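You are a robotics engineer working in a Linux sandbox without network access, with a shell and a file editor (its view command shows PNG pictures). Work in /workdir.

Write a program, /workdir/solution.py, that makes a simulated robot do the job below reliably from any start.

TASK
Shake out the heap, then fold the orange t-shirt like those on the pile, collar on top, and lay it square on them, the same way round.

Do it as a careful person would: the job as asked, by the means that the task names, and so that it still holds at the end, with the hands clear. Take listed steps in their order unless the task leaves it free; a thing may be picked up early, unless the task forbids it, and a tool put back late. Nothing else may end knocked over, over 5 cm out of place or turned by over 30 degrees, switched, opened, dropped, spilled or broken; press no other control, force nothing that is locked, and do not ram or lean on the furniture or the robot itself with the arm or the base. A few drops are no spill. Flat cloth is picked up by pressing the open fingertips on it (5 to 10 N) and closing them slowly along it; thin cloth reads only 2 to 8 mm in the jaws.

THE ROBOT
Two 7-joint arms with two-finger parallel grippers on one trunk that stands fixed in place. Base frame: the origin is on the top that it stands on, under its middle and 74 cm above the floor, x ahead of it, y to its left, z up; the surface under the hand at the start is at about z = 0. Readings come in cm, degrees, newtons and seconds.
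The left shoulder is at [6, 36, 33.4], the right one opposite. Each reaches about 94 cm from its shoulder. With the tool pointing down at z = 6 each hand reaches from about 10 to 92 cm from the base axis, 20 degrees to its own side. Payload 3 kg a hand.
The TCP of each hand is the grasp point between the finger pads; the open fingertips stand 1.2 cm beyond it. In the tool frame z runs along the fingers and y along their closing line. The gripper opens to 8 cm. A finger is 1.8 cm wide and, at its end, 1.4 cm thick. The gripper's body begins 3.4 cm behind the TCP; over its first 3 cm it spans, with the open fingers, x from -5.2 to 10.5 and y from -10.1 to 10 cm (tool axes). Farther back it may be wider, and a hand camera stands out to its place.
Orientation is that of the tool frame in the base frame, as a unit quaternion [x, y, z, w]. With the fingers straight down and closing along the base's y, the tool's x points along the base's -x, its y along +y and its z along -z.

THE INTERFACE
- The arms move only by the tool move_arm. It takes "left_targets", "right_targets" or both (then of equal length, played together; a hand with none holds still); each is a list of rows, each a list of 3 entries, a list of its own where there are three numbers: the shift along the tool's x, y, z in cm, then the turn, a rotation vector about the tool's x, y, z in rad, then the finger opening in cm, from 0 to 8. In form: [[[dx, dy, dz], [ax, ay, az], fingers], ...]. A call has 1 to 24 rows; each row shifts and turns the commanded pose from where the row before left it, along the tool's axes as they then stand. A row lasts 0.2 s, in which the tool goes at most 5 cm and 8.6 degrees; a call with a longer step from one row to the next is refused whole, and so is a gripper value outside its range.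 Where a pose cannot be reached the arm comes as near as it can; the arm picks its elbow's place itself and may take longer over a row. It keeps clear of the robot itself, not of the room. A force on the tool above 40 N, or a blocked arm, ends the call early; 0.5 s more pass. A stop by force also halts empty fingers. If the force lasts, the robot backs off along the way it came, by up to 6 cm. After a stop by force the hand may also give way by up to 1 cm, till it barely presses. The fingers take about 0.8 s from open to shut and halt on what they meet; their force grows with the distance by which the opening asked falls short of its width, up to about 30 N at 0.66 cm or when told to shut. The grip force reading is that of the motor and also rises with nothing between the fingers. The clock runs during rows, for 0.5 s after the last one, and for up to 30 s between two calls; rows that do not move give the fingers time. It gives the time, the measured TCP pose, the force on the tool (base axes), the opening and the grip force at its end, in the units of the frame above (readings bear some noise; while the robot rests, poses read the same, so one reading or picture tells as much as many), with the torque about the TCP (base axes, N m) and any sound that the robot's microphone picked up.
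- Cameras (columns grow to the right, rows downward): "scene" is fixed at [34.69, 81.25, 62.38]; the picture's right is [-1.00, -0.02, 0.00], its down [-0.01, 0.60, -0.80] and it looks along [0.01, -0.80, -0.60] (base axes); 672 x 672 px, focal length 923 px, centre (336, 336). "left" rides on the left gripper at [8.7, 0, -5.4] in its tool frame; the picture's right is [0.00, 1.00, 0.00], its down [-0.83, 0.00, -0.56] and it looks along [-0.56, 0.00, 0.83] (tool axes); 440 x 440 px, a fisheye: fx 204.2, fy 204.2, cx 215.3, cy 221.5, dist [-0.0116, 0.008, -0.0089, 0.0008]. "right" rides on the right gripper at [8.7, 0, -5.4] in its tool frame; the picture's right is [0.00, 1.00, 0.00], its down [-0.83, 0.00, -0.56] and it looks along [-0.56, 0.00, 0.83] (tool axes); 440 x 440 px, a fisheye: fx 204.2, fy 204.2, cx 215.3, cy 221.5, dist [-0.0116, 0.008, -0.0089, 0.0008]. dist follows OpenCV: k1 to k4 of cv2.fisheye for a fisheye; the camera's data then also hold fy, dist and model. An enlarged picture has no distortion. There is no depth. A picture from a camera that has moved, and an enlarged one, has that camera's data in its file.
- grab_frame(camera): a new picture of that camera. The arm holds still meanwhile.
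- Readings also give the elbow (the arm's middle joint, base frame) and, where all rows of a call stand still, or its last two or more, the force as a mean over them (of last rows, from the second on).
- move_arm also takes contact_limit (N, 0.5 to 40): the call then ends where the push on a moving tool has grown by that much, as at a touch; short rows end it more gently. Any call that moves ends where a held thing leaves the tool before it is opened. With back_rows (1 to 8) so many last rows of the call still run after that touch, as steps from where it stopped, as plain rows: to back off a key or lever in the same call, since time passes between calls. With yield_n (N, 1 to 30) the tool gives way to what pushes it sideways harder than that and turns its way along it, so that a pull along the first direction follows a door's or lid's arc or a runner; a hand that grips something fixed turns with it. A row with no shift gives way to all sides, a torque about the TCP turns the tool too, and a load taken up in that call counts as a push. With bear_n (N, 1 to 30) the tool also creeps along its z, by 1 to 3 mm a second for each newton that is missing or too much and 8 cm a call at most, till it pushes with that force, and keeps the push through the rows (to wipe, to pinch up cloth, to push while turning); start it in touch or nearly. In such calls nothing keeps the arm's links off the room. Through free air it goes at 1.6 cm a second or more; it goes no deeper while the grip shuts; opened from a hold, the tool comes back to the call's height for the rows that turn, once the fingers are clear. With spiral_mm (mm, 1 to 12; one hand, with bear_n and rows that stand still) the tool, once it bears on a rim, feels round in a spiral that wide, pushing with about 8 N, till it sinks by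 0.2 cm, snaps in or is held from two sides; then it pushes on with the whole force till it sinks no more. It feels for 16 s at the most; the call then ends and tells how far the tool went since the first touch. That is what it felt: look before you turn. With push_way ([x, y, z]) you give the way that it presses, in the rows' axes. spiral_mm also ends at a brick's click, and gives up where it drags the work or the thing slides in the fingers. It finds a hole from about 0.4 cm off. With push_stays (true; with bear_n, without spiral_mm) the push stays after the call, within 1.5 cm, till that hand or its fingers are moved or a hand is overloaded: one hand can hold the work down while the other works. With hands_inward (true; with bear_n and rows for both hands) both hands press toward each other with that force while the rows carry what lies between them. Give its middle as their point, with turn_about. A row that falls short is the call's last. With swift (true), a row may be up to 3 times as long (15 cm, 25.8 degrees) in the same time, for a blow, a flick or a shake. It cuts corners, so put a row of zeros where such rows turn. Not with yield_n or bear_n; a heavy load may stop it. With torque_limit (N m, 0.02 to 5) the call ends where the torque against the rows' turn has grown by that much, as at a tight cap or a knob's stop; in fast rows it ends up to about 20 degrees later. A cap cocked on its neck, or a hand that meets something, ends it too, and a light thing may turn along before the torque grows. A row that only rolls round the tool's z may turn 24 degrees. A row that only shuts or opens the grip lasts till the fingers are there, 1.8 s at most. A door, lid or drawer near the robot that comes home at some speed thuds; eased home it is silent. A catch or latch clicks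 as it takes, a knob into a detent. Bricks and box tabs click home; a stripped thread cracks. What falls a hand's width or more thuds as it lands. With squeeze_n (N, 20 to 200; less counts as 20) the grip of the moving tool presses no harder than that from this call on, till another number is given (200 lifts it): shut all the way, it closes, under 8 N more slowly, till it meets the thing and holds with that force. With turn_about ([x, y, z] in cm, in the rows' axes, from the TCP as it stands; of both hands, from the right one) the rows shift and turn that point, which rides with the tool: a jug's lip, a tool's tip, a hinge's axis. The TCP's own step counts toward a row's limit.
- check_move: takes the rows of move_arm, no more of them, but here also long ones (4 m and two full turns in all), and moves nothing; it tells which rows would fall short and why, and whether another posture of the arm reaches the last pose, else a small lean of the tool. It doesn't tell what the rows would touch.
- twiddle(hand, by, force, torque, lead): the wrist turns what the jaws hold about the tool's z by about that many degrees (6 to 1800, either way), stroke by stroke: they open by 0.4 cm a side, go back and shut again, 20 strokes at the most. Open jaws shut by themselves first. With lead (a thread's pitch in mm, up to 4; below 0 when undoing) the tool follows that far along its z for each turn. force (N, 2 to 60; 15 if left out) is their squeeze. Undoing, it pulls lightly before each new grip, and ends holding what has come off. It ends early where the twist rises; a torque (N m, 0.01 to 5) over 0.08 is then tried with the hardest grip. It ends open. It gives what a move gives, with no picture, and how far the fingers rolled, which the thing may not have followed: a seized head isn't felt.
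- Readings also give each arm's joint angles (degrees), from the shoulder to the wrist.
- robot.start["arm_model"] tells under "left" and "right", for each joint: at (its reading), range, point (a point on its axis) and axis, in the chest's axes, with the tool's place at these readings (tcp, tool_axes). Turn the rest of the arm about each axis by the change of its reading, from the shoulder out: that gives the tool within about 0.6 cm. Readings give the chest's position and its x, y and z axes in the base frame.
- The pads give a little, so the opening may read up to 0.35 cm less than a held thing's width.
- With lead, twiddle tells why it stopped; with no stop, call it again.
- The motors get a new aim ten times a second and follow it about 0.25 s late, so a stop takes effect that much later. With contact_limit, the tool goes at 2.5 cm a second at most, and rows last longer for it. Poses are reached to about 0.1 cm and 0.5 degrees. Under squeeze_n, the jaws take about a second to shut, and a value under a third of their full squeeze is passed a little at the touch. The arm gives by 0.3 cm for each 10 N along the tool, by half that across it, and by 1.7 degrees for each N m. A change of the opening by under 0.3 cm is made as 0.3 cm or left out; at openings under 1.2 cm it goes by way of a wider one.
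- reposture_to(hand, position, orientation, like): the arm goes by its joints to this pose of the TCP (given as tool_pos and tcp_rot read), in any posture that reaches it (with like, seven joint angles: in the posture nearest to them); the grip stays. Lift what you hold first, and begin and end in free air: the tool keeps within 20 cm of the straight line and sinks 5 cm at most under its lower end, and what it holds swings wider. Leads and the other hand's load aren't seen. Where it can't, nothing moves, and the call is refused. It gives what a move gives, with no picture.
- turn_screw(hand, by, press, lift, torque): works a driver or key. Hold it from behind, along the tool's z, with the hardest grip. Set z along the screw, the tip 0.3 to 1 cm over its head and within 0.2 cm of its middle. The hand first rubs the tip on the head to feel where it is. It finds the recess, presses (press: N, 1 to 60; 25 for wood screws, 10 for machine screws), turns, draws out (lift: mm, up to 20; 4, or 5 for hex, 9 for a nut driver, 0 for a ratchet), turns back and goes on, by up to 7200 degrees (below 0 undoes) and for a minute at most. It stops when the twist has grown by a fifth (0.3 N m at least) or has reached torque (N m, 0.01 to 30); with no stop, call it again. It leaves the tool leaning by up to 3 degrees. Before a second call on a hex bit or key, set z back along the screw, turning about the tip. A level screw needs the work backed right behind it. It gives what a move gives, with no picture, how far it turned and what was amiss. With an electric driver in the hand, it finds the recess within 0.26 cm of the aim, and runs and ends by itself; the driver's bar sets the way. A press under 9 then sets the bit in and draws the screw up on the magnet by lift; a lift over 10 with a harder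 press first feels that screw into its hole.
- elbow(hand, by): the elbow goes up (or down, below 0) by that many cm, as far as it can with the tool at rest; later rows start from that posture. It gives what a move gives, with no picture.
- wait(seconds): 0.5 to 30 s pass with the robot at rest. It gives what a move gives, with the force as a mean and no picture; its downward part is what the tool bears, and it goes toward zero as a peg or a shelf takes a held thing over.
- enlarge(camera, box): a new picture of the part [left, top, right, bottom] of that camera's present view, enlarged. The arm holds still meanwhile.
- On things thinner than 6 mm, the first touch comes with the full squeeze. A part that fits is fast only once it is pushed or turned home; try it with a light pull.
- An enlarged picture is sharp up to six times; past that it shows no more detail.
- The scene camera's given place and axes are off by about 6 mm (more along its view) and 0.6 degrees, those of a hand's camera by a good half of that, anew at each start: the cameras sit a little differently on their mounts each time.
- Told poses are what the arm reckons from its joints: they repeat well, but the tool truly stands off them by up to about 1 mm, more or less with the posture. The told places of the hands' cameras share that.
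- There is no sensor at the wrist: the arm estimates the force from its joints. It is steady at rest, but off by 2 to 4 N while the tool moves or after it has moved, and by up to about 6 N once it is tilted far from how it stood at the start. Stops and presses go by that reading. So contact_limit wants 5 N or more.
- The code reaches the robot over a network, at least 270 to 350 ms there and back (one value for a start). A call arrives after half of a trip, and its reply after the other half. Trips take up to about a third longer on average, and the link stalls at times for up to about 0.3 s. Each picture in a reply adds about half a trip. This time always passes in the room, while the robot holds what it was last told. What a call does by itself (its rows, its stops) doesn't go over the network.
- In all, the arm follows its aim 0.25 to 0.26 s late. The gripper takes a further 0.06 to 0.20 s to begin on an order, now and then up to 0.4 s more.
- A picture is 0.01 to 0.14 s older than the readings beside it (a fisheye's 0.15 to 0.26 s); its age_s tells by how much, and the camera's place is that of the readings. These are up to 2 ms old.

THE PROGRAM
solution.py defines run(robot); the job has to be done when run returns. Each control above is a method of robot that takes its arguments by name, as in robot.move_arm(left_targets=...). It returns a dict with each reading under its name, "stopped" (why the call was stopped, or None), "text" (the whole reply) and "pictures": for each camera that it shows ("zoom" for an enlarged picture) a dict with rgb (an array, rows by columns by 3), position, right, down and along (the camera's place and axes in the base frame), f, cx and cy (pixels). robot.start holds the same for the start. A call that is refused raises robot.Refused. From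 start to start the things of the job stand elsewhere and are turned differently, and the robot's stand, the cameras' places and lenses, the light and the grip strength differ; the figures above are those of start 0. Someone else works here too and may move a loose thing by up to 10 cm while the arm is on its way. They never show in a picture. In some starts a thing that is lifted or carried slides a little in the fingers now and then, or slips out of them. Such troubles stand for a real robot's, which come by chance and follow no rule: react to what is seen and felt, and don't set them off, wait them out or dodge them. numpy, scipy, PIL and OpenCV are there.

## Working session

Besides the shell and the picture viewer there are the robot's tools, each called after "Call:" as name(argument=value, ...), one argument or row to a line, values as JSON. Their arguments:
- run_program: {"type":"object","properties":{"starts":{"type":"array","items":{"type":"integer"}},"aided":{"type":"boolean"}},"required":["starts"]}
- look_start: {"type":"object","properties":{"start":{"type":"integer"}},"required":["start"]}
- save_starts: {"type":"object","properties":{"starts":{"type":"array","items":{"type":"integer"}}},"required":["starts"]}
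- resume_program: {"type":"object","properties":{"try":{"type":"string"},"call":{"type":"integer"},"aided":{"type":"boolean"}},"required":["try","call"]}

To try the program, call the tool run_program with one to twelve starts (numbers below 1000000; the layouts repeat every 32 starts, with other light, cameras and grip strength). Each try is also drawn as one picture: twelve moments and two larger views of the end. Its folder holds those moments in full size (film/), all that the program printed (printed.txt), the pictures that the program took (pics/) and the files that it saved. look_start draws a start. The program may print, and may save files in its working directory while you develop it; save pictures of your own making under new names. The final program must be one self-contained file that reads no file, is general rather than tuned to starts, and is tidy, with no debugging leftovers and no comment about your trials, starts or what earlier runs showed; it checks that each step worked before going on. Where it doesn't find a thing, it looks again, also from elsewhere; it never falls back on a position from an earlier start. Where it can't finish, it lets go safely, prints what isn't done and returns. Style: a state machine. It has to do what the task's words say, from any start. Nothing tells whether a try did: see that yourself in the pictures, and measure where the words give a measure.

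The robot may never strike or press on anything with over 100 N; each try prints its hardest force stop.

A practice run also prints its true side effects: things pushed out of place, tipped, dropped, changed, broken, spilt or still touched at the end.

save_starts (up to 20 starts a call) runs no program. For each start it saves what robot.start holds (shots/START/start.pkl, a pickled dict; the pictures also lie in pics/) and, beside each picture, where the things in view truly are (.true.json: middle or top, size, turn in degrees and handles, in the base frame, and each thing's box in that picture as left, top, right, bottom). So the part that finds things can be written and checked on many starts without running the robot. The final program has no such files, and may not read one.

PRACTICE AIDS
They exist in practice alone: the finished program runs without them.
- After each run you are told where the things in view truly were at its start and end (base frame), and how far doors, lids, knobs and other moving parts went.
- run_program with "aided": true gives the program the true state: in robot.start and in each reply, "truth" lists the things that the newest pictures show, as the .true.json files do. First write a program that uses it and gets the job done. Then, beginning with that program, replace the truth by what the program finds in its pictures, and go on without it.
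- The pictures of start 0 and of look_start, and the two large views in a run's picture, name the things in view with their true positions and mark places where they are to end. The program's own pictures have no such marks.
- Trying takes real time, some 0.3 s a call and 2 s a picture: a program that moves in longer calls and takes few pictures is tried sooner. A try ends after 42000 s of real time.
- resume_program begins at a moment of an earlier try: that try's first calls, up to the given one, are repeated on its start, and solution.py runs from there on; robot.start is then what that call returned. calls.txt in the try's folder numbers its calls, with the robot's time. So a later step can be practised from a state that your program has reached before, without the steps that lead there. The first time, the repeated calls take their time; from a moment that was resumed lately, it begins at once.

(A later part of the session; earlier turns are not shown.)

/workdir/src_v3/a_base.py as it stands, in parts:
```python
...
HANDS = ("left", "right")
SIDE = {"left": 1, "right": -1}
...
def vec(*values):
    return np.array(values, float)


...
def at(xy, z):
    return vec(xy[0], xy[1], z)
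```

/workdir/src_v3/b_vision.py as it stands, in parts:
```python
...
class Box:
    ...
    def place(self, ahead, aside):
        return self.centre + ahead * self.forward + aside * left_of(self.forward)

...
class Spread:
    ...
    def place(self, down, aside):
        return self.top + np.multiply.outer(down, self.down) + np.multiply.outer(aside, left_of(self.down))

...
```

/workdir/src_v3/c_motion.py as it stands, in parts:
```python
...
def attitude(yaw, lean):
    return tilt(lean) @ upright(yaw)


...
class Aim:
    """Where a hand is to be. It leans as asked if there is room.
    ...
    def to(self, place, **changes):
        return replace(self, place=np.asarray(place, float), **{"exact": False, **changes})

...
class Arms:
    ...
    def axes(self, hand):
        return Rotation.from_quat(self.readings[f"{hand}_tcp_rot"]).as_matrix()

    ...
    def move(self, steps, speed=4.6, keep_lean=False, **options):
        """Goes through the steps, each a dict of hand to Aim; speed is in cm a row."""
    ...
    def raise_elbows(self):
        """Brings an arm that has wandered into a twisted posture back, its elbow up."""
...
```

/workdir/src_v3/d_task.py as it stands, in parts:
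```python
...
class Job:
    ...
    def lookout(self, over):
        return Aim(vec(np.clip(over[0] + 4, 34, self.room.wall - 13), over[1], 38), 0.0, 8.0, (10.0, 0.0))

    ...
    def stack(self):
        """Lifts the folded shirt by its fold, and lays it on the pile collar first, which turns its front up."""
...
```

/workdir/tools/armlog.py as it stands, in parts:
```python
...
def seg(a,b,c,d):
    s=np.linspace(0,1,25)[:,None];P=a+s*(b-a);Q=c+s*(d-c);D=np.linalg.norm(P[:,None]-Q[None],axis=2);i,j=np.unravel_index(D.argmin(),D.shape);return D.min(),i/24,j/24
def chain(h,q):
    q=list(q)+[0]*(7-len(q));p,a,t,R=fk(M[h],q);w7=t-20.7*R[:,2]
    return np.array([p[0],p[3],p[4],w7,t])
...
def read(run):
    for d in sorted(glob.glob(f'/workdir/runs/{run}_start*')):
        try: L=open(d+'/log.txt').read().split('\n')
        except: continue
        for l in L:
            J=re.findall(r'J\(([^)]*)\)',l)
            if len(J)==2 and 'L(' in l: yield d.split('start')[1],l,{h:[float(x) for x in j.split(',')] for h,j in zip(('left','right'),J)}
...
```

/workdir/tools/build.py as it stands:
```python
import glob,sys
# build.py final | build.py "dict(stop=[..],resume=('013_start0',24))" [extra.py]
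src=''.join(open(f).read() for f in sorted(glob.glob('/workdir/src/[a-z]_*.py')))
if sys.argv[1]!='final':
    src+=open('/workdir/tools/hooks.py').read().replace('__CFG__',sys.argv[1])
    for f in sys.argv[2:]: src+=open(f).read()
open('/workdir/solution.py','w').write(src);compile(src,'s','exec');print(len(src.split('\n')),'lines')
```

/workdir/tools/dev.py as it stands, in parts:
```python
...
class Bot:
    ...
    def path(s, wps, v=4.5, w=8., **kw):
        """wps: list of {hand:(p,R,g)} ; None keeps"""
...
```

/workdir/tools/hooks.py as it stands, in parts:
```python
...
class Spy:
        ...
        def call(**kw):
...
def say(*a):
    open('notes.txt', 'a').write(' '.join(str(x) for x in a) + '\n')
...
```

```bash
cd /workdir; sed -n 1,16p src_v2/d_task.py; sed -n 150,225p src_v2/d_task.py; diff src/b_vision.py src_v2/b_vision.py; diff src/a_base.py src_v2/a_base.py
```

```text
# ---------------------------------------------------------------- the job

PRESS_HEIGHT = 2.3
EDGE_BITE = 1.0         # how far inside an edge the open jaws are centred
EDGE_DRIFT = 1.6        # their shift while closing, which keeps the finger on the cloth still
PILE_RIM = 0.7          # the lower shirts stand out of the top one by this much
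TIME_FOR_FRESH_STARTS = 650.0
TIME_LIMIT = 1000.0
HEM_SKEW = 45.0
SHAKE_BY_HEM = True


def closing_along(way):
    """The yaw at which the fingers close along this direction."""
    return bearing(way) - 90
        """How far to the left the pile reaches between these distances from the robot."""
        pile = self.room.pile
        side = np.array([pile.place(a * pile.length, b * pile.width)
                         for a in np.linspace(-0.52, 0.52, 15) for b in np.linspace(-0.5, 0.56, 9)])
        return max(side[(side[:, 0] > near) & (side[:, 0] < far), 1], default=-60.0)

    def side_outline(self, side):
        """The outline as distances down from the collar and out to the left or right side."""
        down, aside = self.spread.local(self.shirt.outline)
        return down, SIDE[side] * aside

    def cuff(self, side):
        """The outermost point of that side's sleeve, as distances down and out."""
        down, aside = self.side_outline(side)
        index = np.argmax(aside - 0.12 * (down - 14) ** 2)
        return down[index], aside[index]

    def fold_line(self, side, down):
        """How far from the middle a side is folded. The lower half is narrower, to stay hidden."""
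        narrowing = np.interp(down, [CUFF_DOWN, SHIRT_LENGTH], [0.1, 0.9]) + 0.3 * (side == "right")
        return self.room.pile.width / 2 - narrowing

    def overhangs(self, side):
        """The outermost points of the sleeve's part and the hem's part, where these lie beyond the fold line."""
        down, aside = self.side_outline(side)
        beyond = aside - self.fold_line(side, down)
        lowest = min(self.spread.length - 2.2, self.room.wall - 7 - self.spread.top[0])
        parts = {"sleeve": (down < ARMPIT_DOWN, beyond - 0.12 * (down - 14) ** 2),
                 "hem": ((down >= ARMPIT_DOWN + 3) & (down <= lowest), beyond + 0.25 * down)}
        marks = {}
        for name, (part, score) in parts.items():
            part = part & (beyond > 2.2)
            if part.any():
                index = np.flatnonzero(part)[score[part].argmax()]
                marks[name] = down[index], aside[index]
        return marks

    # ------------------------------------------------------------ handling

    def with_idle_hand(self, plan):
        """A plan (a list of steps) completed by a waiting place for the hand that it doesn't use."""
        idle = {OTHER[h]: self.out_of_the_way(OTHER[h], [step[h].place[1] for step in plan])
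                for h in plan[0] if OTHER[h] not in plan[0]}
        return [{**step, **idle} for step in plan]

    def easiest(self, plans, drawbacks=None):
        """The plan that strains the arms least; after trouble, the runners-up get their turn."""
        efforts = np.array([self.room.effort(self.with_idle_hand(plan)) for plan in plans])
        if not plans or efforts.min() >= IMPOSSIBLE:
            raise Trouble("the hands have no room to take the shirt there")
        efforts += [sum(abs(aim.yaw) for aim in plan[0].values()) / 200 for plan in plans]
        efforts += drawbacks or 0
        good = [index for index in np.argsort(efforts) if efforts[index] < efforts.min() + 15]
        return plans[good[self.troubles % len(good)]]

    def take(self, plan, **options):
        """Pinches the cloth at a plan's first step, and makes sure that every hand has some."""
        self.travel(self.with_idle_hand(plan)[0])
        gaps = self.arms.pinch(plan[0], **options)
        if min(gaps.values()) < 0.08:
            raise Trouble("a pinch came up empty")
        self.trail = [{h: self.arms.aims[h].to(self.arms.place(h) + [0, 0, 1]) for h in plan[0]}]

    def carry(self, steps, **options):
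        """Moves with the cloth held, and makes sure that it is still held."""
        hands = list(self.trail[0])
        self.trail += [{h: step[h] for h in hands} for step in steps]
        self.arms.move(steps, **options)
        if any(self.arms.gap(hand) < 0.05 for hand in hands):
            raise Trouble("the cloth slipped out of the fingers")

    def let_go(self, hands, opening=3.0):
        held = {h: replace(self.arms.aims[h], lean=tuple(self.arms.lean(h))) for h in hands}
        self.trail = []
        self.arms.move([{**{h: aim.to(aim.place + [0, 0, rise], gap=opening) for h, aim in held.items()}, "rows": rows}
                        for rise, rows in ((0.2, 3), (0.5, 2), (5, 2))]
231c231
<     """The shirt lying back up and folded across: the middle between its collar's points, and the way to the fold."""
---
>     """The shirt lying straight: the middle between its collar's points, and the way to its hem."""
234c234
<     length: float
---
>     length: float = SHIRT_LENGTH
245,248c245,253
<     """Fits the neckline and the cross fold, given how far each side reaches from the middle."""
<     fold = np.arange(3 - half_widths["right"], half_widths["left"] - 2.9, 0.5)
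<     neck = np.arange(-7, 7.1, 0.4)
<     neckline = np.interp(np.abs(neck), [0, 3, 5, 6, 13.5], [0.8, 0.55, 0.0, 0.7, 4.3])
---
>     """Fits the neckline, the shoulders and the two sides, given how far each side is from the middle."""
>     left, right = half_widths["left"], half_widths["right"]
>     aside = np.arange(-min(right - 1.5, 9), min(left - 1.5, 9) + 0.1, 0.5)
>     neckline = np.interp(np.abs(aside), [0, 3, 5, 6, 13.5], [0.8, 0.55, 0.0, 0.7, 4.3])
> 
>     def ends(spread):
>         down, across = spread.local(shape.outline)
>         down = down[np.abs(across) <= max(5.5, np.abs(across).min())]
>         return down.min(), np.median(down[down >= down.mean()])
251,254c256
<         found = Spread(values[:2], heading(values[2]), 0.0)
<         down, aside = found.local(shape.outline)
<         far = down[(np.abs(aside) < 6) & (down > down.mean())]
<         return replace(found, length=float(np.median(far))) if len(far) else found
---
>         return Spread(values[:2], heading(values[2]))
256,258c258,260
<     def misses(values):
<         found = spread(values)
<         return np.abs(shape.depth(found.place(np.r_[neckline, 0 * fold + found.length], np.r_[neck, fold])))
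---
>     first, last = ends(guess)
>     body = np.linspace(ARMPIT_DOWN, max(last - first - 4, 24), 14)
>     marks = np.r_[neckline, body, body], np.r_[aside, 0 * body + left, 0 * body - right]
260,261c262,263
<     def cost(values):
<         return np.log1p((misses(values) / 0.6) ** 2).sum()
---
>     def misses(values):
>         return np.abs(shape.depth(spread(values).place(*marks)))
263,265c265,268
<     first = guess.local(shape.outline)[0].min()
<     values = min((best_pose(cost, [*guess.place(first, aside), bearing(guess.down)]) for aside in (-4, 0, 4)), key=cost)
<     return replace(spread(values), misfit=float(np.percentile(misses(values), 92)))
---
>     values = best_pose(lambda values: np.log1p((misses(values) / 0.8) ** 2).sum(),
>                        [*guess.place(first, 0), bearing(guess.down)])
>     found = spread(values)
>     return replace(found, length=float(ends(found)[1]), misfit=float(np.percentile(misses(values), 92)))
8c8
< from itertools import permutations, product, takewhile
---
> from itertools import product, takewhile
23,24c23,24
< SLEEVE_SPAN = 48.0
< CUFF_DOWN, CUFF_ASIDE = 14.5, 22.2
---
> CUFF_DOWN, CUFF_ASIDE = 12.5, 23.5
> ARMPIT_DOWN = 21.0
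40,45c40
<     return np.asarray(v, float) / (np.linalg.norm(v, axis=-1, keepdims=True) + 1e-9)
< 
< 
< def square_to(way, v):
<     """The part of v that is at right angles to this unit vector."""
<     return v - way * np.sum(v * way, -1, keepdims=True)
---
>     return np.asarray(v, float) / max(np.linalg.norm(v), 1e-9)
```

```bash
cd /workdir; cat tools/x_stack.py | head -40; cat tools/fk.py; grep -h "robot's body" runs/*/log.txt | wc -l; python3 - <<'E'
import sys;sys.path.insert(0,'tools')
from armlog import *
rows=[]
for run in ('013','021','022','023'):
  for st,l,J in read(run):
    for h in J:
        c=chain(h,J[h]); o=chain('left' if h=='right' else 'right',J['left' if h=='right' else 'right'])
        c=c+[0,0,33.4];o=o+[0,0,33.4]
        m=[seg(*c[i:i+2],np.array([0,0,0.]),np.array([0,0,80.]))[0] for i in range(4)]
        b=[seg(*c[i:i+2],o[0]*[1,1,0],o[0])[0] for i in range(4)]
        own=[seg(*c[i:i+2],c[0]*[1,1,0],c[0])[0] for i in (2,3)]
        bad="robot's body" in l and (h+' hand out') in l
        rows.append((bad,run,st,l.split()[0],l.split()[1],h,np.array(m),np.array(b),np.array(own),J[h],c[-1]))
for r in rows:
    if r[0]: print(r[1:])
print()
ok=[r for r in rows if not r[0]]
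for k in range(4):
    print('mast',k,sorted(round(r[6][k],1) for r in ok)[:6],'otherbase',sorted(round(r[7][k],1) for r in ok)[:6])
print('J6',sorted(r[9][5] for r in ok)[:30])
E
```

```text
RUN = int(re.search(r'runs/(\d+)_', os.getcwd()).group(1))
def setup(job, spy):
    self = job; A = job.arms
    fast = RUN % 2 == 0
    def stack():
        spy.tag = 'stack'
        packet, pile = self.packet, self.room.pile
        span = 13.4
        turn = wrapped(bearing(pile.forward) - bearing(-packet.forward))
        hang = packet.length - 0.5
        def lean(hand, far, amount):
            return tuple(amount * far + 8 * SIDE[hand] * left_of(far))
        def over_pile(ahead, z, yaws):
            return {h: Aim(at(pile.place(ahead - pile.length / 2, SIDE[h] * span / 2), PILE_HEIGHT + z),
                           yaws[h] + turn, 0.0, lean(h, pile.forward, 0)) for h in HANDS}
        def plan_for(yaws):
            grips = {h: Aim(at(packet.place(1.2 - packet.length / 2, -SIDE[h] * span / 2), 3.0), yaws[h], 6.0,
                            lean(h, -packet.forward, 10), exact=True) for h in HANDS}
            lay = [(hang + 2.5, hang + 4), (hang + 2.0, hang + 1), (hang - 2, hang - 2.5), (hang - 10, hang - 10.5), (5.0, 5.5), (2.4, 3.2)]
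            return [grips] + [over_pile(ahead, z, yaws) for ahead, z in lay]
        plan = self.easiest(self.both_ways(plan_for, {h: closing_along(packet.forward) for h in HANDS}))
        self.take(plan[0], drift={h: 2.6 * packet.forward for h in HANDS}, force=9.5)
        lifted = [{h: aim.to(at(aim.place[:2] + back * packet.forward, z), gap=0.0, lean=lean(h, -packet.forward, 0))
                   for h, aim in plan[0].items()} for back, z in ((4, 10), (9, 19), (6, PILE_HEIGHT + hang + 3))]
        if fast:
            self.carry(lifted + plan[1:], speed=4.9)
        else:
            self.carry(lifted, speed=3.0); spy.grab_frame(camera='left'); spy.grab_frame(camera='right')
            self.carry([plan[1], {**plan[1], "rows": 3}], speed=3.5); spy.grab_frame(camera='left'); spy.grab_frame(camera='right')
            self.carry(plan[2:], speed=2.2)
        self.let_go(HANDS, 3.5)
        self.shirt_near = pile.centre
        return "check"
    job.stack = stack
import numpy as np
from scipy.spatial.transform import Rotation as Ro
def fk(model, q):
    R=np.eye(3); t=np.zeros(3); pts=[]; axs=[]
    for a0,a,p,ax in zip(model['at'],q,model['point'],model['axis']):
        p=np.array(p);ax=np.array(ax)/np.linalg.norm(ax)
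        pts.append(R@p+t); axs.append(R@ax)
        Q=Ro.from_rotvec(ax*np.radians(a-a0)).as_matrix()
        t=R@(p-Q@p)+t; R=R@Q
    return np.array(pts)+[0,0,33.4], np.array(axs), R@np.array(model['tcp'])+t+[0,0,33.4], R@np.array(model['tool_axes']).T
5
('023', '320', '78', 'stack', 'left', array([23. , 20.9, 29.6, 35.9]), array([52.8, 26.2, 21.9, 19.8]), array([56.2, 64.5]), [56.0, 43.0, 18.0, 103.0, -17.0, 22.0], array([ 25.2, -31. ,  41. ]))
('023', '320', '79', 'stack', 'left', array([23.3, 21.2, 30.2, 36.6]), array([53. , 26.2, 22.3, 20.1]), array([56.6, 65. ]), [55.0, 43.0, 19.0, 102.0, -16.0, 23.0], array([ 25.6, -31.5,  41.7]))
('023', '329', '96', 'stack', 'left', array([28.2, 27.1, 35.9, 43.3]), array([53.3, 25.6, 25.1, 16.5]), array([62.6, 71.2]), [38.0, 64.0, 46.0, 84.0, -16.0, 36.0], array([ 22.4, -37.6,  41.6]))
('023', '330', '95', 'stack', 'left', array([26.2, 24.2, 32. , 38.7]), array([54.3, 26.6, 23.4, 19.1]), array([58.2, 66.6]), [45.0, 48.0, 31.0, 98.0, -19.0, 30.0], array([ 24.7, -32. ,  41.6]))

mast 0 [np.float64(10.8), np.float64(10.8), np.float64(11.4), np.float64(14.2), np.float64(14.7), np.float64(15.2)] otherbase [np.float64(46.4), np.float64(48.1), np.float64(48.1), np.float64(48.2), np.float64(48.8), np.float64(49.4)]
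mast 1 [np.float64(9.8), np.float64(10.1), np.float64(10.8), np.float64(10.8), np.float64(11.4), np.float64(12.0)] otherbase [np.float64(24.3), np.float64(24.3), np.float64(25.3), np.float64(25.3), np.float64(25.7), np.float64(26.2)]
mast 2 [np.float64(14.7), np.float64(14.9), np.float64(15.0), np.float64(15.5), np.float64(15.9), np.float64(16.0)] otherbase [np.float64(21.0), np.float64(21.5), np.float64(21.5), np.float64(21.9), np.float64(22.0), np.float64(22.1)]
mast 3 [np.float64(14.7), np.float64(14.9), np.float64(15.0), np.float64(15.3), np.float64(15.5), np.float64(15.9)] otherbase [np.float64(15.4), np.float64(16.2), np.float64(19.0), np.float64(19.0), np.float64(19.6), np.float64(20.0)]
J6 [-10.0, -9.0, -0.0, 2.0, 7.0, 7.0, 8.0, 8.0, 8.0, 9.0, 10.0, 10.0, 10.0, 10.0, 10.0, 11.0, 11.0, 11.0, 12.0, 12.0, 12.0, 12.0, 12.0, 12.0, 12.0, 12.0, 12.0, 13.0, 13.0, 13.0]
```

```bash
cd /workdir; cat tools/x_self.py | head -50; head -c 1500 runs/016_start22/printed.txt; which gcc g++ cc; python3 -c "import numba" 
```

```text
def setup(job, spy):
    A = job.arms
    def rows(h, poses):
        p, R = A.place(h), A.axes(h); out = []
        for q, Q in poses:
            out.append([(R.T @ (q - p)).tolist(), Rotation.from_matrix(R.T @ Q).as_rotvec().tolist(), 3.0]); p, R = q, Q
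        return out
    def survey():
        job.room.wall = 75
        A.move([{h: job.lookout((32, SIDE[h] * 22)) for h in HANDS}])
        for x, y, z in ((23, -2, 4), (23, -2, 14), (42, 0, 4), (60, 0, 3), (42, -35, 8)):
            for yaws, lean in (((-90, 90), 0), ((-90, 90), 8), ((35, 35), 0), ((35, 35), 10), ((-35, -35), 10), ((0, 0), 0), ((0, 0), 15)):
                T = {}
                seps = [30, 30] + list(np.arange(25, 8, -1.0))
                for h, yaw in zip(HANDS, yaws):
                    Q = attitude(yaw, (0, SIDE[h] * lean))
                    T[h + '_targets'] = rows(h, [(vec(x, y + SIDE[h] * s / 2, z + 15 * (k == 0)), Q) for k, s in enumerate(seps)])
                r = spy.check_move(**T)
                m = re.findall(r'row (\d+)', r['text'])
                first = min(map(int, m)) if m else None
                model = [s for s in seps if job.room.strain('left', Aim(vec(x, y + s / 2, z), yaws[0], 3), job.room.hand_balls('right', vec(x, y - s / 2, z), attitude(yaws[1], (0, -lean))))[np.argmin(np.linalg.norm(LEANS - (0, lean), axis=1))] < IMPOSSIBLE]
                say((x, y, z), yaws, lean, 'first bad sep', first and seps[first - 1], 'model min', min(model, default=None), r['text'][:150].replace('\n', ' '))
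        raise Stop
    job.survey = survey
 t 3.3 real 80which: no gcc in (/usr/local/sbin:/usr/local/bin:/usr/sbin:/usr/bin:/sbin:/bin)
which: no g++ in (/usr/local/sbin:/usr/local/bin:/usr/sbin:/usr/bin:/sbin:/bin)
which: no cc in (/usr/local/sbin:/usr/local/bin:/usr/sbin:/usr/bin:/sbin:/bin)
Traceback (most recent call last):
  File "<string>", line 1, in <module>
    import numba
ModuleNotFoundError: No module named 'numba'
```

```bash
cd /workdir; cat > tools/x_base.py <<'E'
def setup(job, spy):
    A = job.arms
    def rows(h, poses):
        p, R = A.place(h), A.axes(h); out = []
        for q, Q in poses:
            out.append([(R.T @ (q - p)).tolist(), Rotation.from_matrix(R.T @ Q).as_rotvec().tolist(), 0.5]); p, R = q, Q
        return out
    out = []
    def ask(what, h, xs, y, z, yaw, lean):
        Q = attitude(yaw, lean)
        places = [vec(xs[0] + 4, y, z + 18), vec(xs[0] + 2, y, z + 3)] + [vec(x, y, z) for x in xs]
        r = spy.check_move(**{h + '_targets': rows(h, [(p, Q) for p in places])})
        m = re.findall(r'row (\d+)', r['text']); first = min(map(int, m)) if m else None
        out.append((what, h, yaw, lean, places, first, r['text']))
        say(what, h, y, z, yaw, lean, 'first bad x', first and places[first - 1][0], r['text'][:130].replace('\n', ' '))
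        pickle.dump(out, open('probe.pkl', 'wb'))
    def survey():
        job.room.wall = 75; job.room.right = -75
        A.move([{h: aim.to(at(aim.place, 38)) for h, aim in A.aims.items()}], keep_lean=True)
        A.move([{'left': job.lookout((32, 20)), 'right': job.lookout((32, -25))}])
        A.raise_elbows()
        for y, (yaw, lean) in product((-36, -45), [(90, (0, -10)), (90, (15, -10)), (90, (30, -10)), (90, (-15, -10)), (-90, (15, -10)), (60, (15, -10)), (120, (15, -10))]):
            ask('own', 'right', np.arange(33, 11, -1.0), y, 7.4, yaw, lean)
        for h in HANDS:
            for yaw, lean in product((-42, 42, -90 * SIDE[h]), ((0, 10 * SIDE[h]), (20, 10 * SIDE[h]))):
                ask('mast low', h, np.arange(26, 4, -1.0), 7 * SIDE[h], 4.2, yaw, lean)
            for yaw, lean in product((-45, 0, 45), ((0, 0), (25, 0))):
                ask('mast high', h, np.arange(20, -2, -1.0), 13.5 * SIDE[h], 44, yaw, lean)
        A.move([{'right': Aim(vec(50, -56, 42), 0.0, 8.0)}])
        A.move([{'left': job.lookout((36, -5))}])
        A.raise_elbows()
        for y, (yaw, lean) in product((-29, -36), [(-90, (0, 10)), (-90, (15, 10)), (-90, (30, 10)), (-90, (-15, 10)), (-90, (15, 30)), (90, (15, 10)), (-60, (15, 10)), (-120, (15, 10))]):
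            ask('other', 'left', np.arange(33, 11, -1.0), y, 7.4, yaw, lean)
        raise Stop
    job.survey = survey
E
python3 tools/build.py "dict(stop=[])" tools/x_base.py
```

```text
1358 lines
```

Call:
run_program(
  starts=[3],
  aided=true,
)

```text
start 3: the program ran to its end; ended at 27 s after 58 calls; force stops 0; side effects: none; picture: runs/024_start3/film.png
truly, at the start (base frame, cm): orange t-shirt middle [50.8, 26.2, 3.2], its own corners (two of the hem, then the upper outer ends) [[42.8, 22.7, 0.2], [49.6, 26.2, 0.1], [57.5, 17.4, 0.1], [43.6, 32.1, 0.1]], the middle of its top edge [60.1, 25.3, 0.2], 21% lying open
truly, at the end (base frame, cm): orange t-shirt middle [50.8, 26.2, 3.2], its own corners (two of the hem, then the upper outer ends) [[42.8, 22.7, 0.2], [49.6, 26.2, 0.1], [57.5, 17.4, 0.1], [43.6, 32.1, 0.1]], the middle of its top edge [60.1, 25.3, 0.2], 21% lying open; flowerpot middle [53.0, -64.5, 4.5], turned 180.0 degrees; yellow peg middle [40.5, -60.5, 0.8], turned -10.0 degrees; folded teal t-shirt middle [52.4, -36.4, 3.1], turned -103.0 degrees; pink peg middle [41.0, -67.5, 0.8], turned 10.0 degrees
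 t 21.6 real 108
```

```bash
cd /workdir; cut -c1-190 runs/024_start3/notes.txt
```

```text
own right -36 7.4 90 (0, -10) first bad x 30.0 right hand would fall short: row 6, 7, 8, 9, 10, 11, 12, 13, 14, 15, 16, 17, 18, 19, 20, 21, 22, 23, 24 (row 6: joint 4 at its end
own right -36 7.4 90 (15, -10) first bad x 25.0 right hand would fall short: row 11, 12, 13, 14, 15, 16, 17, 18, 19, 20, 21, 22, 23, 24 (row 11: joint 4 at its end (1 is at the s
own right -36 7.4 90 (30, -10) first bad x 23.0 right hand would fall short: row 13, 14, 15, 16, 17, 18, 19, 20, 21, 22, 23, 24 (row 13: the arm would meet the robot's body; shor
own right -36 7.4 90 (-15, -10) first bad x 35.0 right hand would fall short: row 2, 3, 4, 5, 6, 7, 8, 9, 10, 11, 12, 13, 14, 15, 16, 17, 18, 19, 20, 21, 22, 23, 24 (row 2: the ar
own right -36 7.4 -90 (15, -10) first bad x 25.0 right hand would fall short: row 11, 12, 13, 14, 15, 16, 17, 18, 19, 20, 21, 22, 23, 24 (row 11: joint 4 at its end (1 is at the s
own right -36 7.4 60 (15, -10) first bad x 25.0 right hand would fall short: row 11, 12, 13, 14, 15, 16, 17, 18, 19, 20, 21, 22, 23, 24 (row 11: joint 4 at its end (1 is at the s
own right -36 7.4 120 (15, -10) first bad x 25.0 right hand would fall short: row 11, 12, 13, 14, 15, 16, 17, 18, 19, 20, 21, 22, 23, 24 (row 11: joint 4 at its end (1 is at the s
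own right -45 7.4 90 (0, -10) first bad x 27.0 right hand would fall short: row 9, 10, 11, 12, 13, 14, 15, 16, 17, 18, 19, 20, 21, 22, 23, 24 (row 9: joint 4 at its end (1 is at
own right -45 7.4 90 (15, -10) first bad x 22.0 right hand would fall short: row 14, 15, 16, 17, 18, 19, 20, 21, 22, 23, 24 (row 14: joint 4 at its end (1 is at the shoulder); sh
own right -45 7.4 90 (30, -10) first bad x 16.0 right hand would fall short: row 20, 21, 22, 23, 24 (row 20: joint 4 at its end (1 is at the shoulder); short by 0.6 cm and 0.0 de
own right -45 7.4 90 (-15, -10) first bad x 27.0 right hand would fall short: row 9, 10, 11, 12, 13, 14, 15, 16, 17, 18, 19, 20, 21, 22, 23, 24 (row 9: joint 4, 7 at its end (1 is
own right -45 7.4 -90 (15, -10) first bad x 22.0 right hand would fall short: row 14, 15, 16, 17, 18, 19, 20, 21, 22, 23, 24 (row 14: joint 4 at its end (1 is at the shoulder); sh
own right -45 7.4 60 (15, -10) first bad x 22.0 right hand would fall short: row 14, 15, 16, 17, 18, 19, 20, 21, 22, 23, 24 (row 14: joint 4 at its end (1 is at the shoulder); sh
own right -45 7.4 120 (15, -10) first bad x 22.0 right hand would fall short: row 14, 15, 16, 17, 18, 19, 20, 21, 22, 23, 24 (row 14: joint 4 at its end (1 is at the shoulder); sh
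mast low left 7 4.2 -42 (0, 10) first bad x 10.0 left hand would fall short: row 19, 20, 21, 22, 23, 24 (row 19: the arm would meet the robot's body; short by 0.4 cm and 0.0 degre
mast low left 7 4.2 -42 (20, 10) first bad x 7.0 left hand would fall short: row 22, 23, 24 (row 22: the arm would meet the robot's body; short by 0.8 cm and 0.0 degrees; no clear
mast low left 7 4.2 42 (0, 10) first bad x 9.0 left hand would fall short: row 20, 21, 22, 23, 24 (row 20: the arm would meet the robot's body; short by 0.7 cm and 0.0 degrees; 
mast low left 7 4.2 42 (20, 10) first bad x 5.0 left hand would fall short: row 24 (row 24: the arm would meet the robot's body; short by 0.5 cm and 0.0 degrees; no clear posture
mast low left 7 4.2 -90 (0, 10) first bad x None every row is in reach
mast low left 7 4.2 -90 (20, 10) first bad x None every row is in reach
mast high left 13.5 44 -45 (0, 0) first bad x None every row is in reach
mast high left 13.5 44 -45 (25, 0) first bad x None every row is in reach
mast high left 13.5 44 0 (0, 0) first bad x None every row is in reach
mast high left 13.5 44 0 (25, 0) first bad x None every row is in reach
mast high left 13.5 44 45 (0, 0) first bad x None every row is in reach
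mast high left 13.5 44 45 (25, 0) first bad x None every row is in reach
mast low right -7 4.2 -42 (0, -10) first bad x 9.0 right hand would fall short: row 20, 21, 22, 23, 24 (row 20: the arm would meet the robot's body; short by 0.9 cm and 0.0 degrees;
mast low right -7 4.2 -42 (20, -10) first bad x 5.0 right hand would fall short: row 24 (row 24: the arm would meet the robot's body; short by 0.7 cm and 0.0 degrees; no clear postur
mast low right -7 4.2 42 (0, -10) first bad x 10.0 right hand would fall short: row 19, 20, 21, 22, 23, 24 (row 19: the arm would meet the robot's body; short by 0.5 cm and 0.0 degr
mast low right -7 4.2 42 (20, -10) first bad x 7.0 right hand would fall short: row 22, 23, 24 (row 22: the arm would meet the robot's body; short by 0.9 cm and 0.0 degrees; no clea
mast low right -7 4.2 90 (0, -10) first bad x None every row is in reach
mast low right -7 4.2 90 (20, -10) first bad x None every row is in reach
mast high right -13.5 44 -45 (0, 0) first bad x None every row is in reach
mast high right -13.5 44 -45 (25, 0) first bad x None every row is in reach
mast high right -13.5 44 0 (0, 0) first bad x None every row is in reach
mast high right -13.5 44 0 (25, 0) first bad x None every row is in reach
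mast high right -13.5 44 45 (0, 0) first bad x None every row is in reach
mast high right -13.5 44 45 (25, 0) first bad x None every row is in reach
other left -29 7.4 -90 (0, 10) first bad x 23.0 left hand would fall short: row 13, 14, 15, 16, 17, 18, 19, 20, 21, 22, 23, 24 (row 13: the arm would meet the robot's body; short
other left -29 7.4 -90 (15, 10) first bad x 22.0 left hand would fall short: row 14, 15, 16, 17, 18, 19, 20, 21, 22, 23, 24 (row 14: the arm would meet the robot's body; short by 
other left -29 7.4 -90 (30, 10) first bad x 19.0 left hand would fall short: row 17, 18, 19, 20, 21, 22, 23, 24 (row 17: the arm would meet the robot's body; short by 1.0 cm and 0
other left -29 7.4 -90 (-15, 10) first bad x 25.0 left hand would fall short: row 11, 12, 13, 14, 15, 16, 17, 18, 19, 20, 21, 22, 23, 24 (row 11: the arm would meet the robot's bod
other left -29 7.4 -90 (15, 30) first bad x 20.0 left hand would fall short: row 16, 17, 18, 19, 20, 21, 22, 23, 24 (row 16: the arm would meet the robot's body; short by 0.8 cm a
other left -29 7.4 90 (15, 10) first bad x 37.0 left hand would fall short: row 1, 2, 3, 7, 8, 9, 10, 11, 12, 13, 14, 15, 16, 17, 18, 19, 20, 21, 22, 23, 24 (row 1: joint 7 at it
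other left -29 7.4 -60 (15, 10) first bad x 23.0 left hand would fall short: row 13, 14, 15, 16, 17, 18, 19, 20, 21, 22, 23, 24 (row 13: the arm would meet the robot's body; short
other left -29 7.4 -120 (15, 10) first bad x 17.0 left hand would fall short: row 19, 20, 21, 22, 23, 24 (row 19: the arm would meet the robot's body; short by 1.1 cm and 0.0 degre
other left -36 7.4 -90 (0, 10) first bad x 26.0 left hand would fall short: row 10, 11, 12, 13, 14, 15, 16, 17, 18, 19, 20, 21, 22, 23, 24 (row 10: the arm would meet the robot's
other left -36 7.4 -90 (15, 10) first bad x 24.0 left hand would fall short: row 12, 13, 14, 15, 16, 17, 18, 19, 20, 21, 22, 23, 24 (row 12: the arm would meet the robot's body; s
other left -36 7.4 -90 (30, 10) first bad x 22.0 left hand would fall short: row 14, 15, 16, 17, 18, 19, 20, 21, 22, 23, 24 (row 14: the arm would meet the robot's body; short by 
other left -36 7.4 -90 (-15, 10) first bad x 28.0 left hand would fall short: row 8, 9, 10, 11, 12, 13, 14, 15, 16, 17, 18, 19, 20, 21, 22, 23, 24 (row 8: the arm would meet the ro
other left -36 7.4 -90 (15, 30) first bad x 24.0 left hand would fall short: row 12, 13, 14, 15, 16, 17, 18, 19, 20, 21, 22, 23, 24 (row 12: the arm would meet the robot's body; s
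other left -36 7.4 90 (15, 10) first bad x 37.0 left hand would fall short: row 1, 2, 3, 4, 5, 6, 7, 8, 9, 10, 11, 12, 13, 14, 15, 16, 17, 18, 19, 20, 21, 22, 23, 24 (row 1: join
other left -36 7.4 -60 (15, 10) first bad x 23.0 left hand would fall short: row 13, 14, 15, 16, 17, 18, 19, 20, 21, 22, 23, 24 (row 13: the arm would meet the robot's body; short
other left -36 7.4 -120 (15, 10) first bad x 23.0 left hand would fall short: row 13, 14, 15, 16, 17, 18, 19, 20, 21, 22, 23, 24 (row 13: the arm would meet the robot's body; short
```

```bash
cd /workdir
cat > tools/chain.py <<'E'
# rough 2D chain model of the shirt hanging from the hands, to choose lay paths
import numpy as np,cv2,sys
N=21;L=40.;d=L/(N-1)
def sim(paths,drag=(1.0,0.03),bend=0.02,curl=0.0,T=None):
    B=len(paths);dt=0.004;T=T or max(len(p) for p in paths)*.2+.8
    X=np.zeros((B,N,2));X[:,:,0]=np.array([p[0][0] for p in paths])[:,None];X[:,:,1]=np.array([p[0][1] for p in paths])[:,None]-d*np.arange(N)
    V=0*X;h=X[:,0].copy();h2=h.copy();out=[]
    w=np.ones(N);w[0]=0
    for k in range(int(T/dt)):
        t=k*dt;aim=np.array([[np.interp(t-.1,.2*np.arange(len(p)),np.array(p)[:,j]) for j in(0,1)] for p in paths])
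        h+=(aim-h)*dt/.075;h2+=(h-h2)*dt/.075
        tg=np.gradient(X,axis=1);tg/=np.linalg.norm(tg,axis=2,keepdims=True);n=tg[...,::-1]*[1,-1];vn=(V*n).sum(2,keepdims=True)
        V+=dt*(np.array([0,-981.])-drag[0]*V-drag[1]*np.abs(vn)*vn*n)
        V[:,-1,0]+=dt*curl;V[:,-4,0]-=dt*curl
        P=X+dt*V;P[:,0]=h2
        lap=P[:,:-2]-2*P[:,1:-1]+P[:,2:];P[:,1:-1]+=2*bend*lap;P[:,2:]-=bend*lap;P[:,1:-2]-=bend*lap[:,1:]
        pen=np.zeros((B,N))
        for it in range(12):
            for o in(0,1):
                a=np.arange(o,N-1,2);e=P[:,a+1]-P[:,a];l=np.linalg.norm(e,axis=2,keepdims=True);c=e*(1-d/l)/(w[a]+w[a+1])[None,:,None]
                P[:,a]+=c*w[a][None,:,None];P[:,a+1]-=c*w[a+1][None,:,None]
            q=np.maximum(-P[...,1],0);P[...,1]+=q;dx=P[...,0]-X[...,0];P[...,0]-=np.clip(dx,-.6*q,.6*q)
        V=(P-X)/dt;X=P
        if k%25==0: out.append(X.copy())
    return np.array(out)
def rows(pts):
    out=[pts[0][:2]]
    for x,z,n in pts[1:]:
        a=np.array(out[-1]);out+=[tuple(a+(np.array([x,z])-a)*(i+1)/n) for i in range(n)]
    return out
def draw(O,names,s=3.2):
    ims=[]
    for b,nm in enumerate(names):
        im=np.full((int(62*s),int(70*s),3),255,'u1');px=lambda P:np.stack([(P[:,0]+22)*s,(59-P[:,1])*s],1).astype('i4')
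        cv2.line(im,(int(22*s),0),(int(22*s),999),(200,200,200))
        for k in range(len(O)): cv2.polylines(im,[px(O[k,b])],False,(int(255-255*k/len(O)),160,int(255*k/len(O))),1)
        cv2.polylines(im,[px(O[-1,b])],False,(0,0,0),2);F=O[-1,b]
        cv2.putText(im,f"{nm} tip {F[-1,0]:.1f} min {F[:,0].min():.1f}",(2,12),0,.4,(0,0,0),1);ims.append(im)
    return np.hstack(ims)
H=40
VAR={
 'old':[(16,54),(0,H+4.5,5),(0,H+4.5,8),(4,H-3.5,3),(20,H-19.5,6),(30,H-29.5,4)],
 'V1':[(18,H+8),(0,H+3,4),(4.4,H+1.5,1),(8.4,H-1,1),(30,H-26,7)],
 'V2':[(18,H+8),(0,H+2,4),(3.3,H-1.3,1),(30,H-29,8)],
 'V3':[(18,H+8),(0,H+3,2),(0,H+2,1),(3.3,H-1.3,1),(30,H-31,9)],
 'V4':[(18,H+8),(0,H+3,2),(2,H-5,1),(8,H-13,1),(24,H-29,5)],
 'V5':[(22,H+6),(0,H+4,2),(0,H-2,1),(4,H-13,1),(20,H-30,3)],
 'V6':[(18,H+10),(0,H+1,3),(1,H-3,1),(5,H-8,1),(26,H-30,6)],
}
if __name__=='__main__':
    out=[]
    for drag,curl in(((.5,.01),0),((1,.03),600),((3,.06),600)):
        out.append(draw(sim([rows(v) for v in VAR.values()],drag,curl=curl),VAR))
    cv2.imwrite('/workdir/viz/a.png',np.vstack(out))
E
time python3 tools/chain.py
```

```text
real	0m5.167s
user	0m5.208s
sys	0m0.042s
```

View /workdir/viz/a.png

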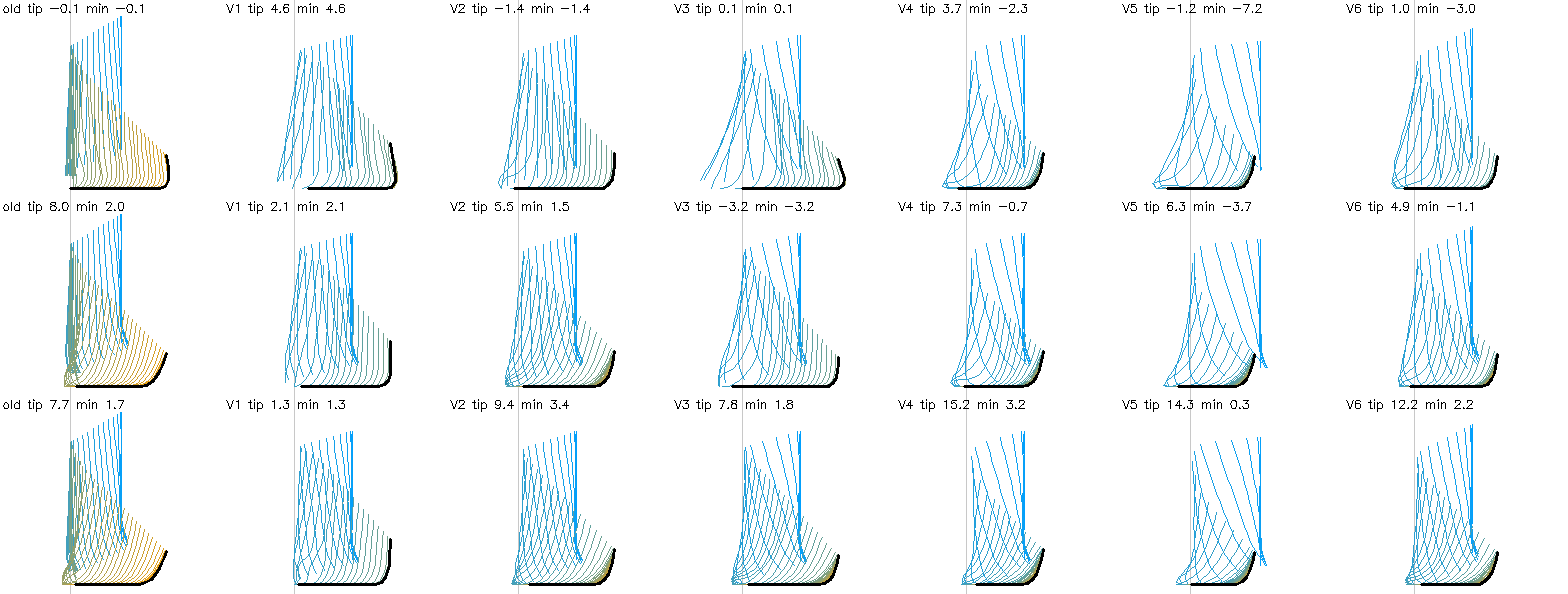

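```bash
cd /workdir; python3 - <<'E'
import glob,pickle,numpy as np
for d in sorted(glob.glob('runs/0[12]*_start*')):
    try: P=pickle.load(open(d+'/pics.pkl','rb'))
    except Exception: continue
    if not isinstance(P,list) or not P or 'tag' not in P[0]: continue
    seen={}
    for p in P:
        for t in p.get('truth') or []:
            c=np.array(t['centre'][:2])
            if t['name'].startswith('orange'):
                if abs(t['lies_open']-0.21)>0.011 or abs(t['top_z']-10.6)>.3: continue
            if t['name'] in seen and np.linalg.norm(seen[t['name']]-c)>0.7: print(d,p['call'],p['tag'],t['name'],seen[t['name']],c)
            seen[t['name']]=c
E
grep -B3 -A3 "came up empty" runs/023_start{327,329,349}/notes.txt | cut -c1-150; grep " hang " runs/023_start349/log.txt | head -6 | cut -c1-200
```

```text
runs/023_start327/notes.txt-       [43.2, -7.8]])
runs/023_start327/notes.txt-   open 0.34 top 6.9
runs/023_start327/notes.txt-== shake_open call 56 t 157.2 real 2573
runs/023_start327/notes.txt:   TROUBLE a pinch came up empty
runs/023_start327/notes.txt-   open 0.34 top 6.9
runs/023_start327/notes.txt-== recover call 59 t 171.2 real 2745
runs/023_start327/notes.txt-   open 0.34 top 6.9
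--
runs/023_start329/notes.txt-       [ 46.8, -23.3]])
runs/023_start329/notes.txt-   open 0.33 top 6.9
runs/023_start329/notes.txt-== shake_open call 123 t 324.3 real 5494
runs/023_start329/notes.txt:   TROUBLE a pinch came up empty
runs/023_start329/notes.txt-   open 0.33 top 6.9
runs/023_start329/notes.txt-== recover call 126 t 341.4 real 5713
runs/023_start329/notes.txt-   open 0.33 top 6.9
--
runs/023_start349/notes.txt-   hem Hem(middle=([22.2,  5.5]), up=([ 1. , -0.1]), width=(31.17), error=(0.70))
runs/023_start349/notes.txt-   open 0.53 top 4.9
runs/023_start349/notes.txt-== fold_across call 29 t 75.3 real 1193
runs/023_start349/notes.txt:   TROUBLE a pinch came up empty
runs/023_start349/notes.txt-   open 0.53 top 4.9
runs/023_start349/notes.txt-== recover call 32 t 89.6 real 1279
runs/023_start349/notes.txt-   open 0.53 top 4.9
9 hang move_arm t=15.4 n=13 L(31.6,23.4,13.0) g3.0 F(-0.9,-1.7,2.4) J(8,-10,22,163,-2,47) R(35.9,-47.0,38.0) g8.0 F(-0.8,-1.1,0.7) J(18,-43,-29,144,-20,86)  
10 hang elbow t=16.9 n=0 L(31.6,23.4,13.0) g3.0 F(-0.9,-1.7,2.5) J(8,-10,22,163,-2,47) R(36.0,-47.0,38.0) g8.0 F(0.1,-2.1,-0.6) J(2,-39,-17,144,-12,84)  
11 hang move_arm t=18.8 n=5 L(31.7,23.4,2.6) g3.0 F(-0.4,-1.9,3.0) J(9,15,17,158,-29,34) R(35.9,-47.0,38.0) g8.0 F(-0.3,-1.3,-0.8) J(2,-39,-17,144,-12,83)  
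12 hang move_arm t=26.1 n=8 L(31.6,23.6,1.9) g0.39 F(-0.9,-1.0,7.5) J(9,17,16,157,-30,33) R(35.9,-47.0,38.0) g8.0 F(-0.4,-1.3,-0.8) J(2,-39,-17,144,-12,83)  
13 hang move_arm t=30.6 n=17 L(35.6,18.2,56.8) g0.39 F(-0.9,0.8,-0.9) J(12,-36,12,117,7,98) R(35.9,-47.0,38.0) g8.0 F(-0.4,-0.1,-1.2) J(2,-39,-17,144,-12,83)  
14 hang move_arm t=33.9 n=8 L(35.7,18.0,57.0) g0.39 F(-1.2,-0.1,-0.7) J(12,-36,12,116,7,98) R(35.9,-47.0,38.0) g8.0 F(-1.0,-0.6,-0.4) J(2,-39,-17,144,-12,83)  
```

```bash
cd /workdir; python3 - <<'E'
import pickle,numpy as np
np.set_printoptions(precision=1,suppress=True,linewidth=200)
for r in ('019_start22','020_start22','021_start54'):
    P=pickle.load(open(f'runs/{r}/pics.pkl','rb'))
    for p in P:
        if p['tag'] in('stack','inspect_packet','check'):
            for t in p['truth'] or []:
                if t['name'].startswith('orange'): print(r,p['call'],p['tag'],'neck',t['neck'],t['own_corners'],t['top_z'],t['size'])
E
grep " stack " runs/019_start22/log.txt | sed -E 's/[FJ]\([^)]*\)//g' | cut -c1-200; grep "packet\|excess" runs/018_start22/notes.txt runs/019_start22/notes.txt runs/021_start54/notes.txt | cut -c1-200;  grep " stack \|fold_hem" runs/021_start54/log.txt | sed -E 's/[F]\([^)]*\)//g' | cut -c1-200; grep -h -A1 "== inspect_sides" runs/023*/notes.txt | grep spread | awk 'NR%1==0' | head -0; for d in runs/023*; do grep -m1 -A1 "== inspect_sides" $d/notes.txt | tail -1; done
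```

```text
74 stack move_arm t=195.1 n=17 L(39.7,4.7,13.1) g5.99 Fz-0.4  R(41.1,-8.7,13.0) g5.96 Fz0.7   
75 stack move_arm t=196.5 n=3 L(39.9,4.6,3.0) g5.99 Fz-0.1  R(41.0,-8.8,3.0) g5.96 Fz1.8   
76 stack move_arm t=200.2 n=12 L(37.2,4.4,1.9) g0.85 Fz9.3  R(38.2,-8.1,2.4) g0.7 Fz6.6   
77 stack move_arm t=203.2 n=11 L(33.9,4.0,27.5) g0.78 Fz-1.7  R(35.1,-9.2,27.7) g0.67 Fz0.4   
80 stack move_arm t=208.8 n=19 L(66.2,-30.8,28.7) g0.78 Fz-5.5  R(68.1,-44.0,28.5) g0.67 Fz1.4   
83 stack move_arm t=214.2 n=18 L(45.8,-33.8,7.7) g0.78 Fz-0.3  R(47.5,-47.1,7.5) g0.63 Fz3.6   
84 stack move_arm t=216.9 n=9 L(46.5,-31.8,17.2) g3.48 Fz-3.2  R(48.7,-49.1,17.3) g3.51 Fz0.8   
runs/018_start22/notes.txt:   packet Box(centre=([31.1, -2.9]), forward=([-1. , -0.1]), length=(21.11), width=(19.18))
runs/019_start22/notes.txt:   packet Box(centre=([31.1, -2.9]), forward=([-1. , -0.1]), length=(21.11), width=(19.18))
runs/021_start54/notes.txt:== inspect_packet call 107 t 317.5 real 3925
runs/021_start54/notes.txt:   packet Box(centre=([35.4,  0.4]), forward=([-1. , -0.1]), length=(20.06), width=(17.15))
runs/021_start54/notes.txt:   excess 1.0 off [-13.3  42.5] turn -182.0 pile 21.0 17.1
runs/021_start54/notes.txt:   packet Box(centre=([ 55.7, -39.4]), forward=([1. , 0.2]), length=(20.34), width=(16.91))
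runs/021_start54/notes.txt:   excess 0.4 off [0.4 0. ] turn 2.7 pile 21.0 17.1
102 fold_hem move_arm t=302.3 n=13 L(55.2,4.5,25.5) g5.8 Fz-0.1 J(-17,13,49,121,-1,45) R(48.9,-16.9,25.4) g5.8 Fz0.4 J(26,-9,-4,142,13,44)  
103 fold_hem move_arm t=305.7 n=12 L(61.7,7.6,13.0) g3.5 Fz0.2 J(-12,34,39,114,-19,36) R(61.6,-6.2,13.0) g3.5 Fz0.1 J(23,28,4,112,12,36)  
104 fold_hem move_arm t=307.2 n=3 L(61.8,7.7,2.8) g3.5 Fz-0.6 J(-6,46,31,110,-27,28) R(61.7,-6.1,2.8) g3.5 Fz-0.3 J(22,41,6,110,12,25)  
105 fold_hem move_arm t=310.5 n=12 L(60.8,6.4,2.1) g0.64 Fz6.6 J(-4,47,30,111,-28,26) R(62.8,-4.8,1.8) g0.64 Fz8.4 J(22,44,6,106,12,26)  
106 fold_hem move_arm t=314.4 n=15 L(36.6,6.7,3.9) g0.39 Fz1.9 J(-15,32,47,144,-9,27) R(36.6,-5.0,3.9) g0.36 Fz0.7 J(12,25,25,140,40,33)  
107 fold_hem move_arm t=317.5 n=9 L(36.7,8.7,14.2) g2.46 Fz-1.3 J(-45,14,79,148,9,41) R(36.6,-7.1,14.2) g2.49 Fz-0.7 J(8,5,26,145,39,48)  
116 stack move_arm t=342.5 n=19 L(43.3,8.1,13.0) g6.16 Fz0.1 J(34,9,0,141,25,35) R(44.9,-5.1,13.0) g5.88 Fz-0.1 J(15,14,21,134,8,38)  
117 stack move_arm t=344.6 n=3 L(43.3,8.1,3.0) g6.16 Fz-0.7 J(22,25,13,138,11,23) R(45.0,-5.2,3.0) g5.88 Fz-0.4 J(18,29,18,132,3,25)  
118 stack move_arm t=347.9 n=12 L(40.7,7.7,1.9) g0.81 Fz10.6 J(23,26,14,141,12,19) R(42.4,-5.3,1.9) g0.67 Fz8.6 J(19,29,18,136,3,21)  
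119 stack move_arm t=353.2 n=22 L(63.6,-31.3,27.4) g0.76 Fz-1.0 J(40,53,14,64,-12,22) R(65.9,-44.6,27.3) g0.62 Fz1.2 J(-4,6,-5,128,32,27)  
120 stack move_arm t=357.2 n=12 L(48.0,-33.9,8.0) g0.78 Fz0.6 J(52,59,10,73,-12,27) R(49.3,-47.2,7.4) g0.62 Fz2.6 J(-8,15,-6,144,-11,24)  [('left hand out of reach, approached as far as the arm can', 
121 stack move_arm t=360.2 n=9 L(47.1,-31.9,17.4) g3.47 Fz1.8 J(50,45,11,83,-9,30) R(49.2,-49.4,17.3) g3.53 Fz-1.2 J(-9,1,-6,143,-9,40)  
   spread Spread(top=([18.9, -0.7]), down=([ 1., -0.]), length=24.13, misfit=0.34)
   spread Spread(top=([23.5, -2.3]), down=([1., 0.]), length=23.51, misfit=0.45)
   ends [([32.6, 19. ]), ([ 32.6, -18.3])]
   spread Spread(top=([15.3, -0.2]), down=([ 1., -0.]), length=23.80, misfit=0.63)
   spread Spread(top=([15.8, -2.5]), down=([1., 0.]), length=24.89, misfit=0.44)
   spread Spread(top=([11.2, -1.4]), down=([ 1. , -0.1]), length=24.79, misfit=0.51)
   spread Spread(top=([23.3,  8.8]), down=([1., 0.]), length=23.54, misfit=0.15)
   spread Spread(top=([22.4, 10.5]), down=([ 1., -0.]), length=23.87, misfit=0.43)
   spread Spread(top=([14.2,  4.3]), down=([ 1., -0.]), length=24.42, misfit=0.64)
   spread Spread(top=([23.8, -1.3]), down=([1., 0.]), length=23.85, misfit=0.15)
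   spread Spread(top=([11.6,  0.7]), down=([ 1., -0.]), length=23.59, misfit=0.70)
   spread Spread(top=([14.9, 12.1]), down=([ 1. , -0.1]), length=24.34, misfit=0.70)Traceback (most recent call last):
  File "<stdin>", line 8, in <module>
KeyError: 'size'
```

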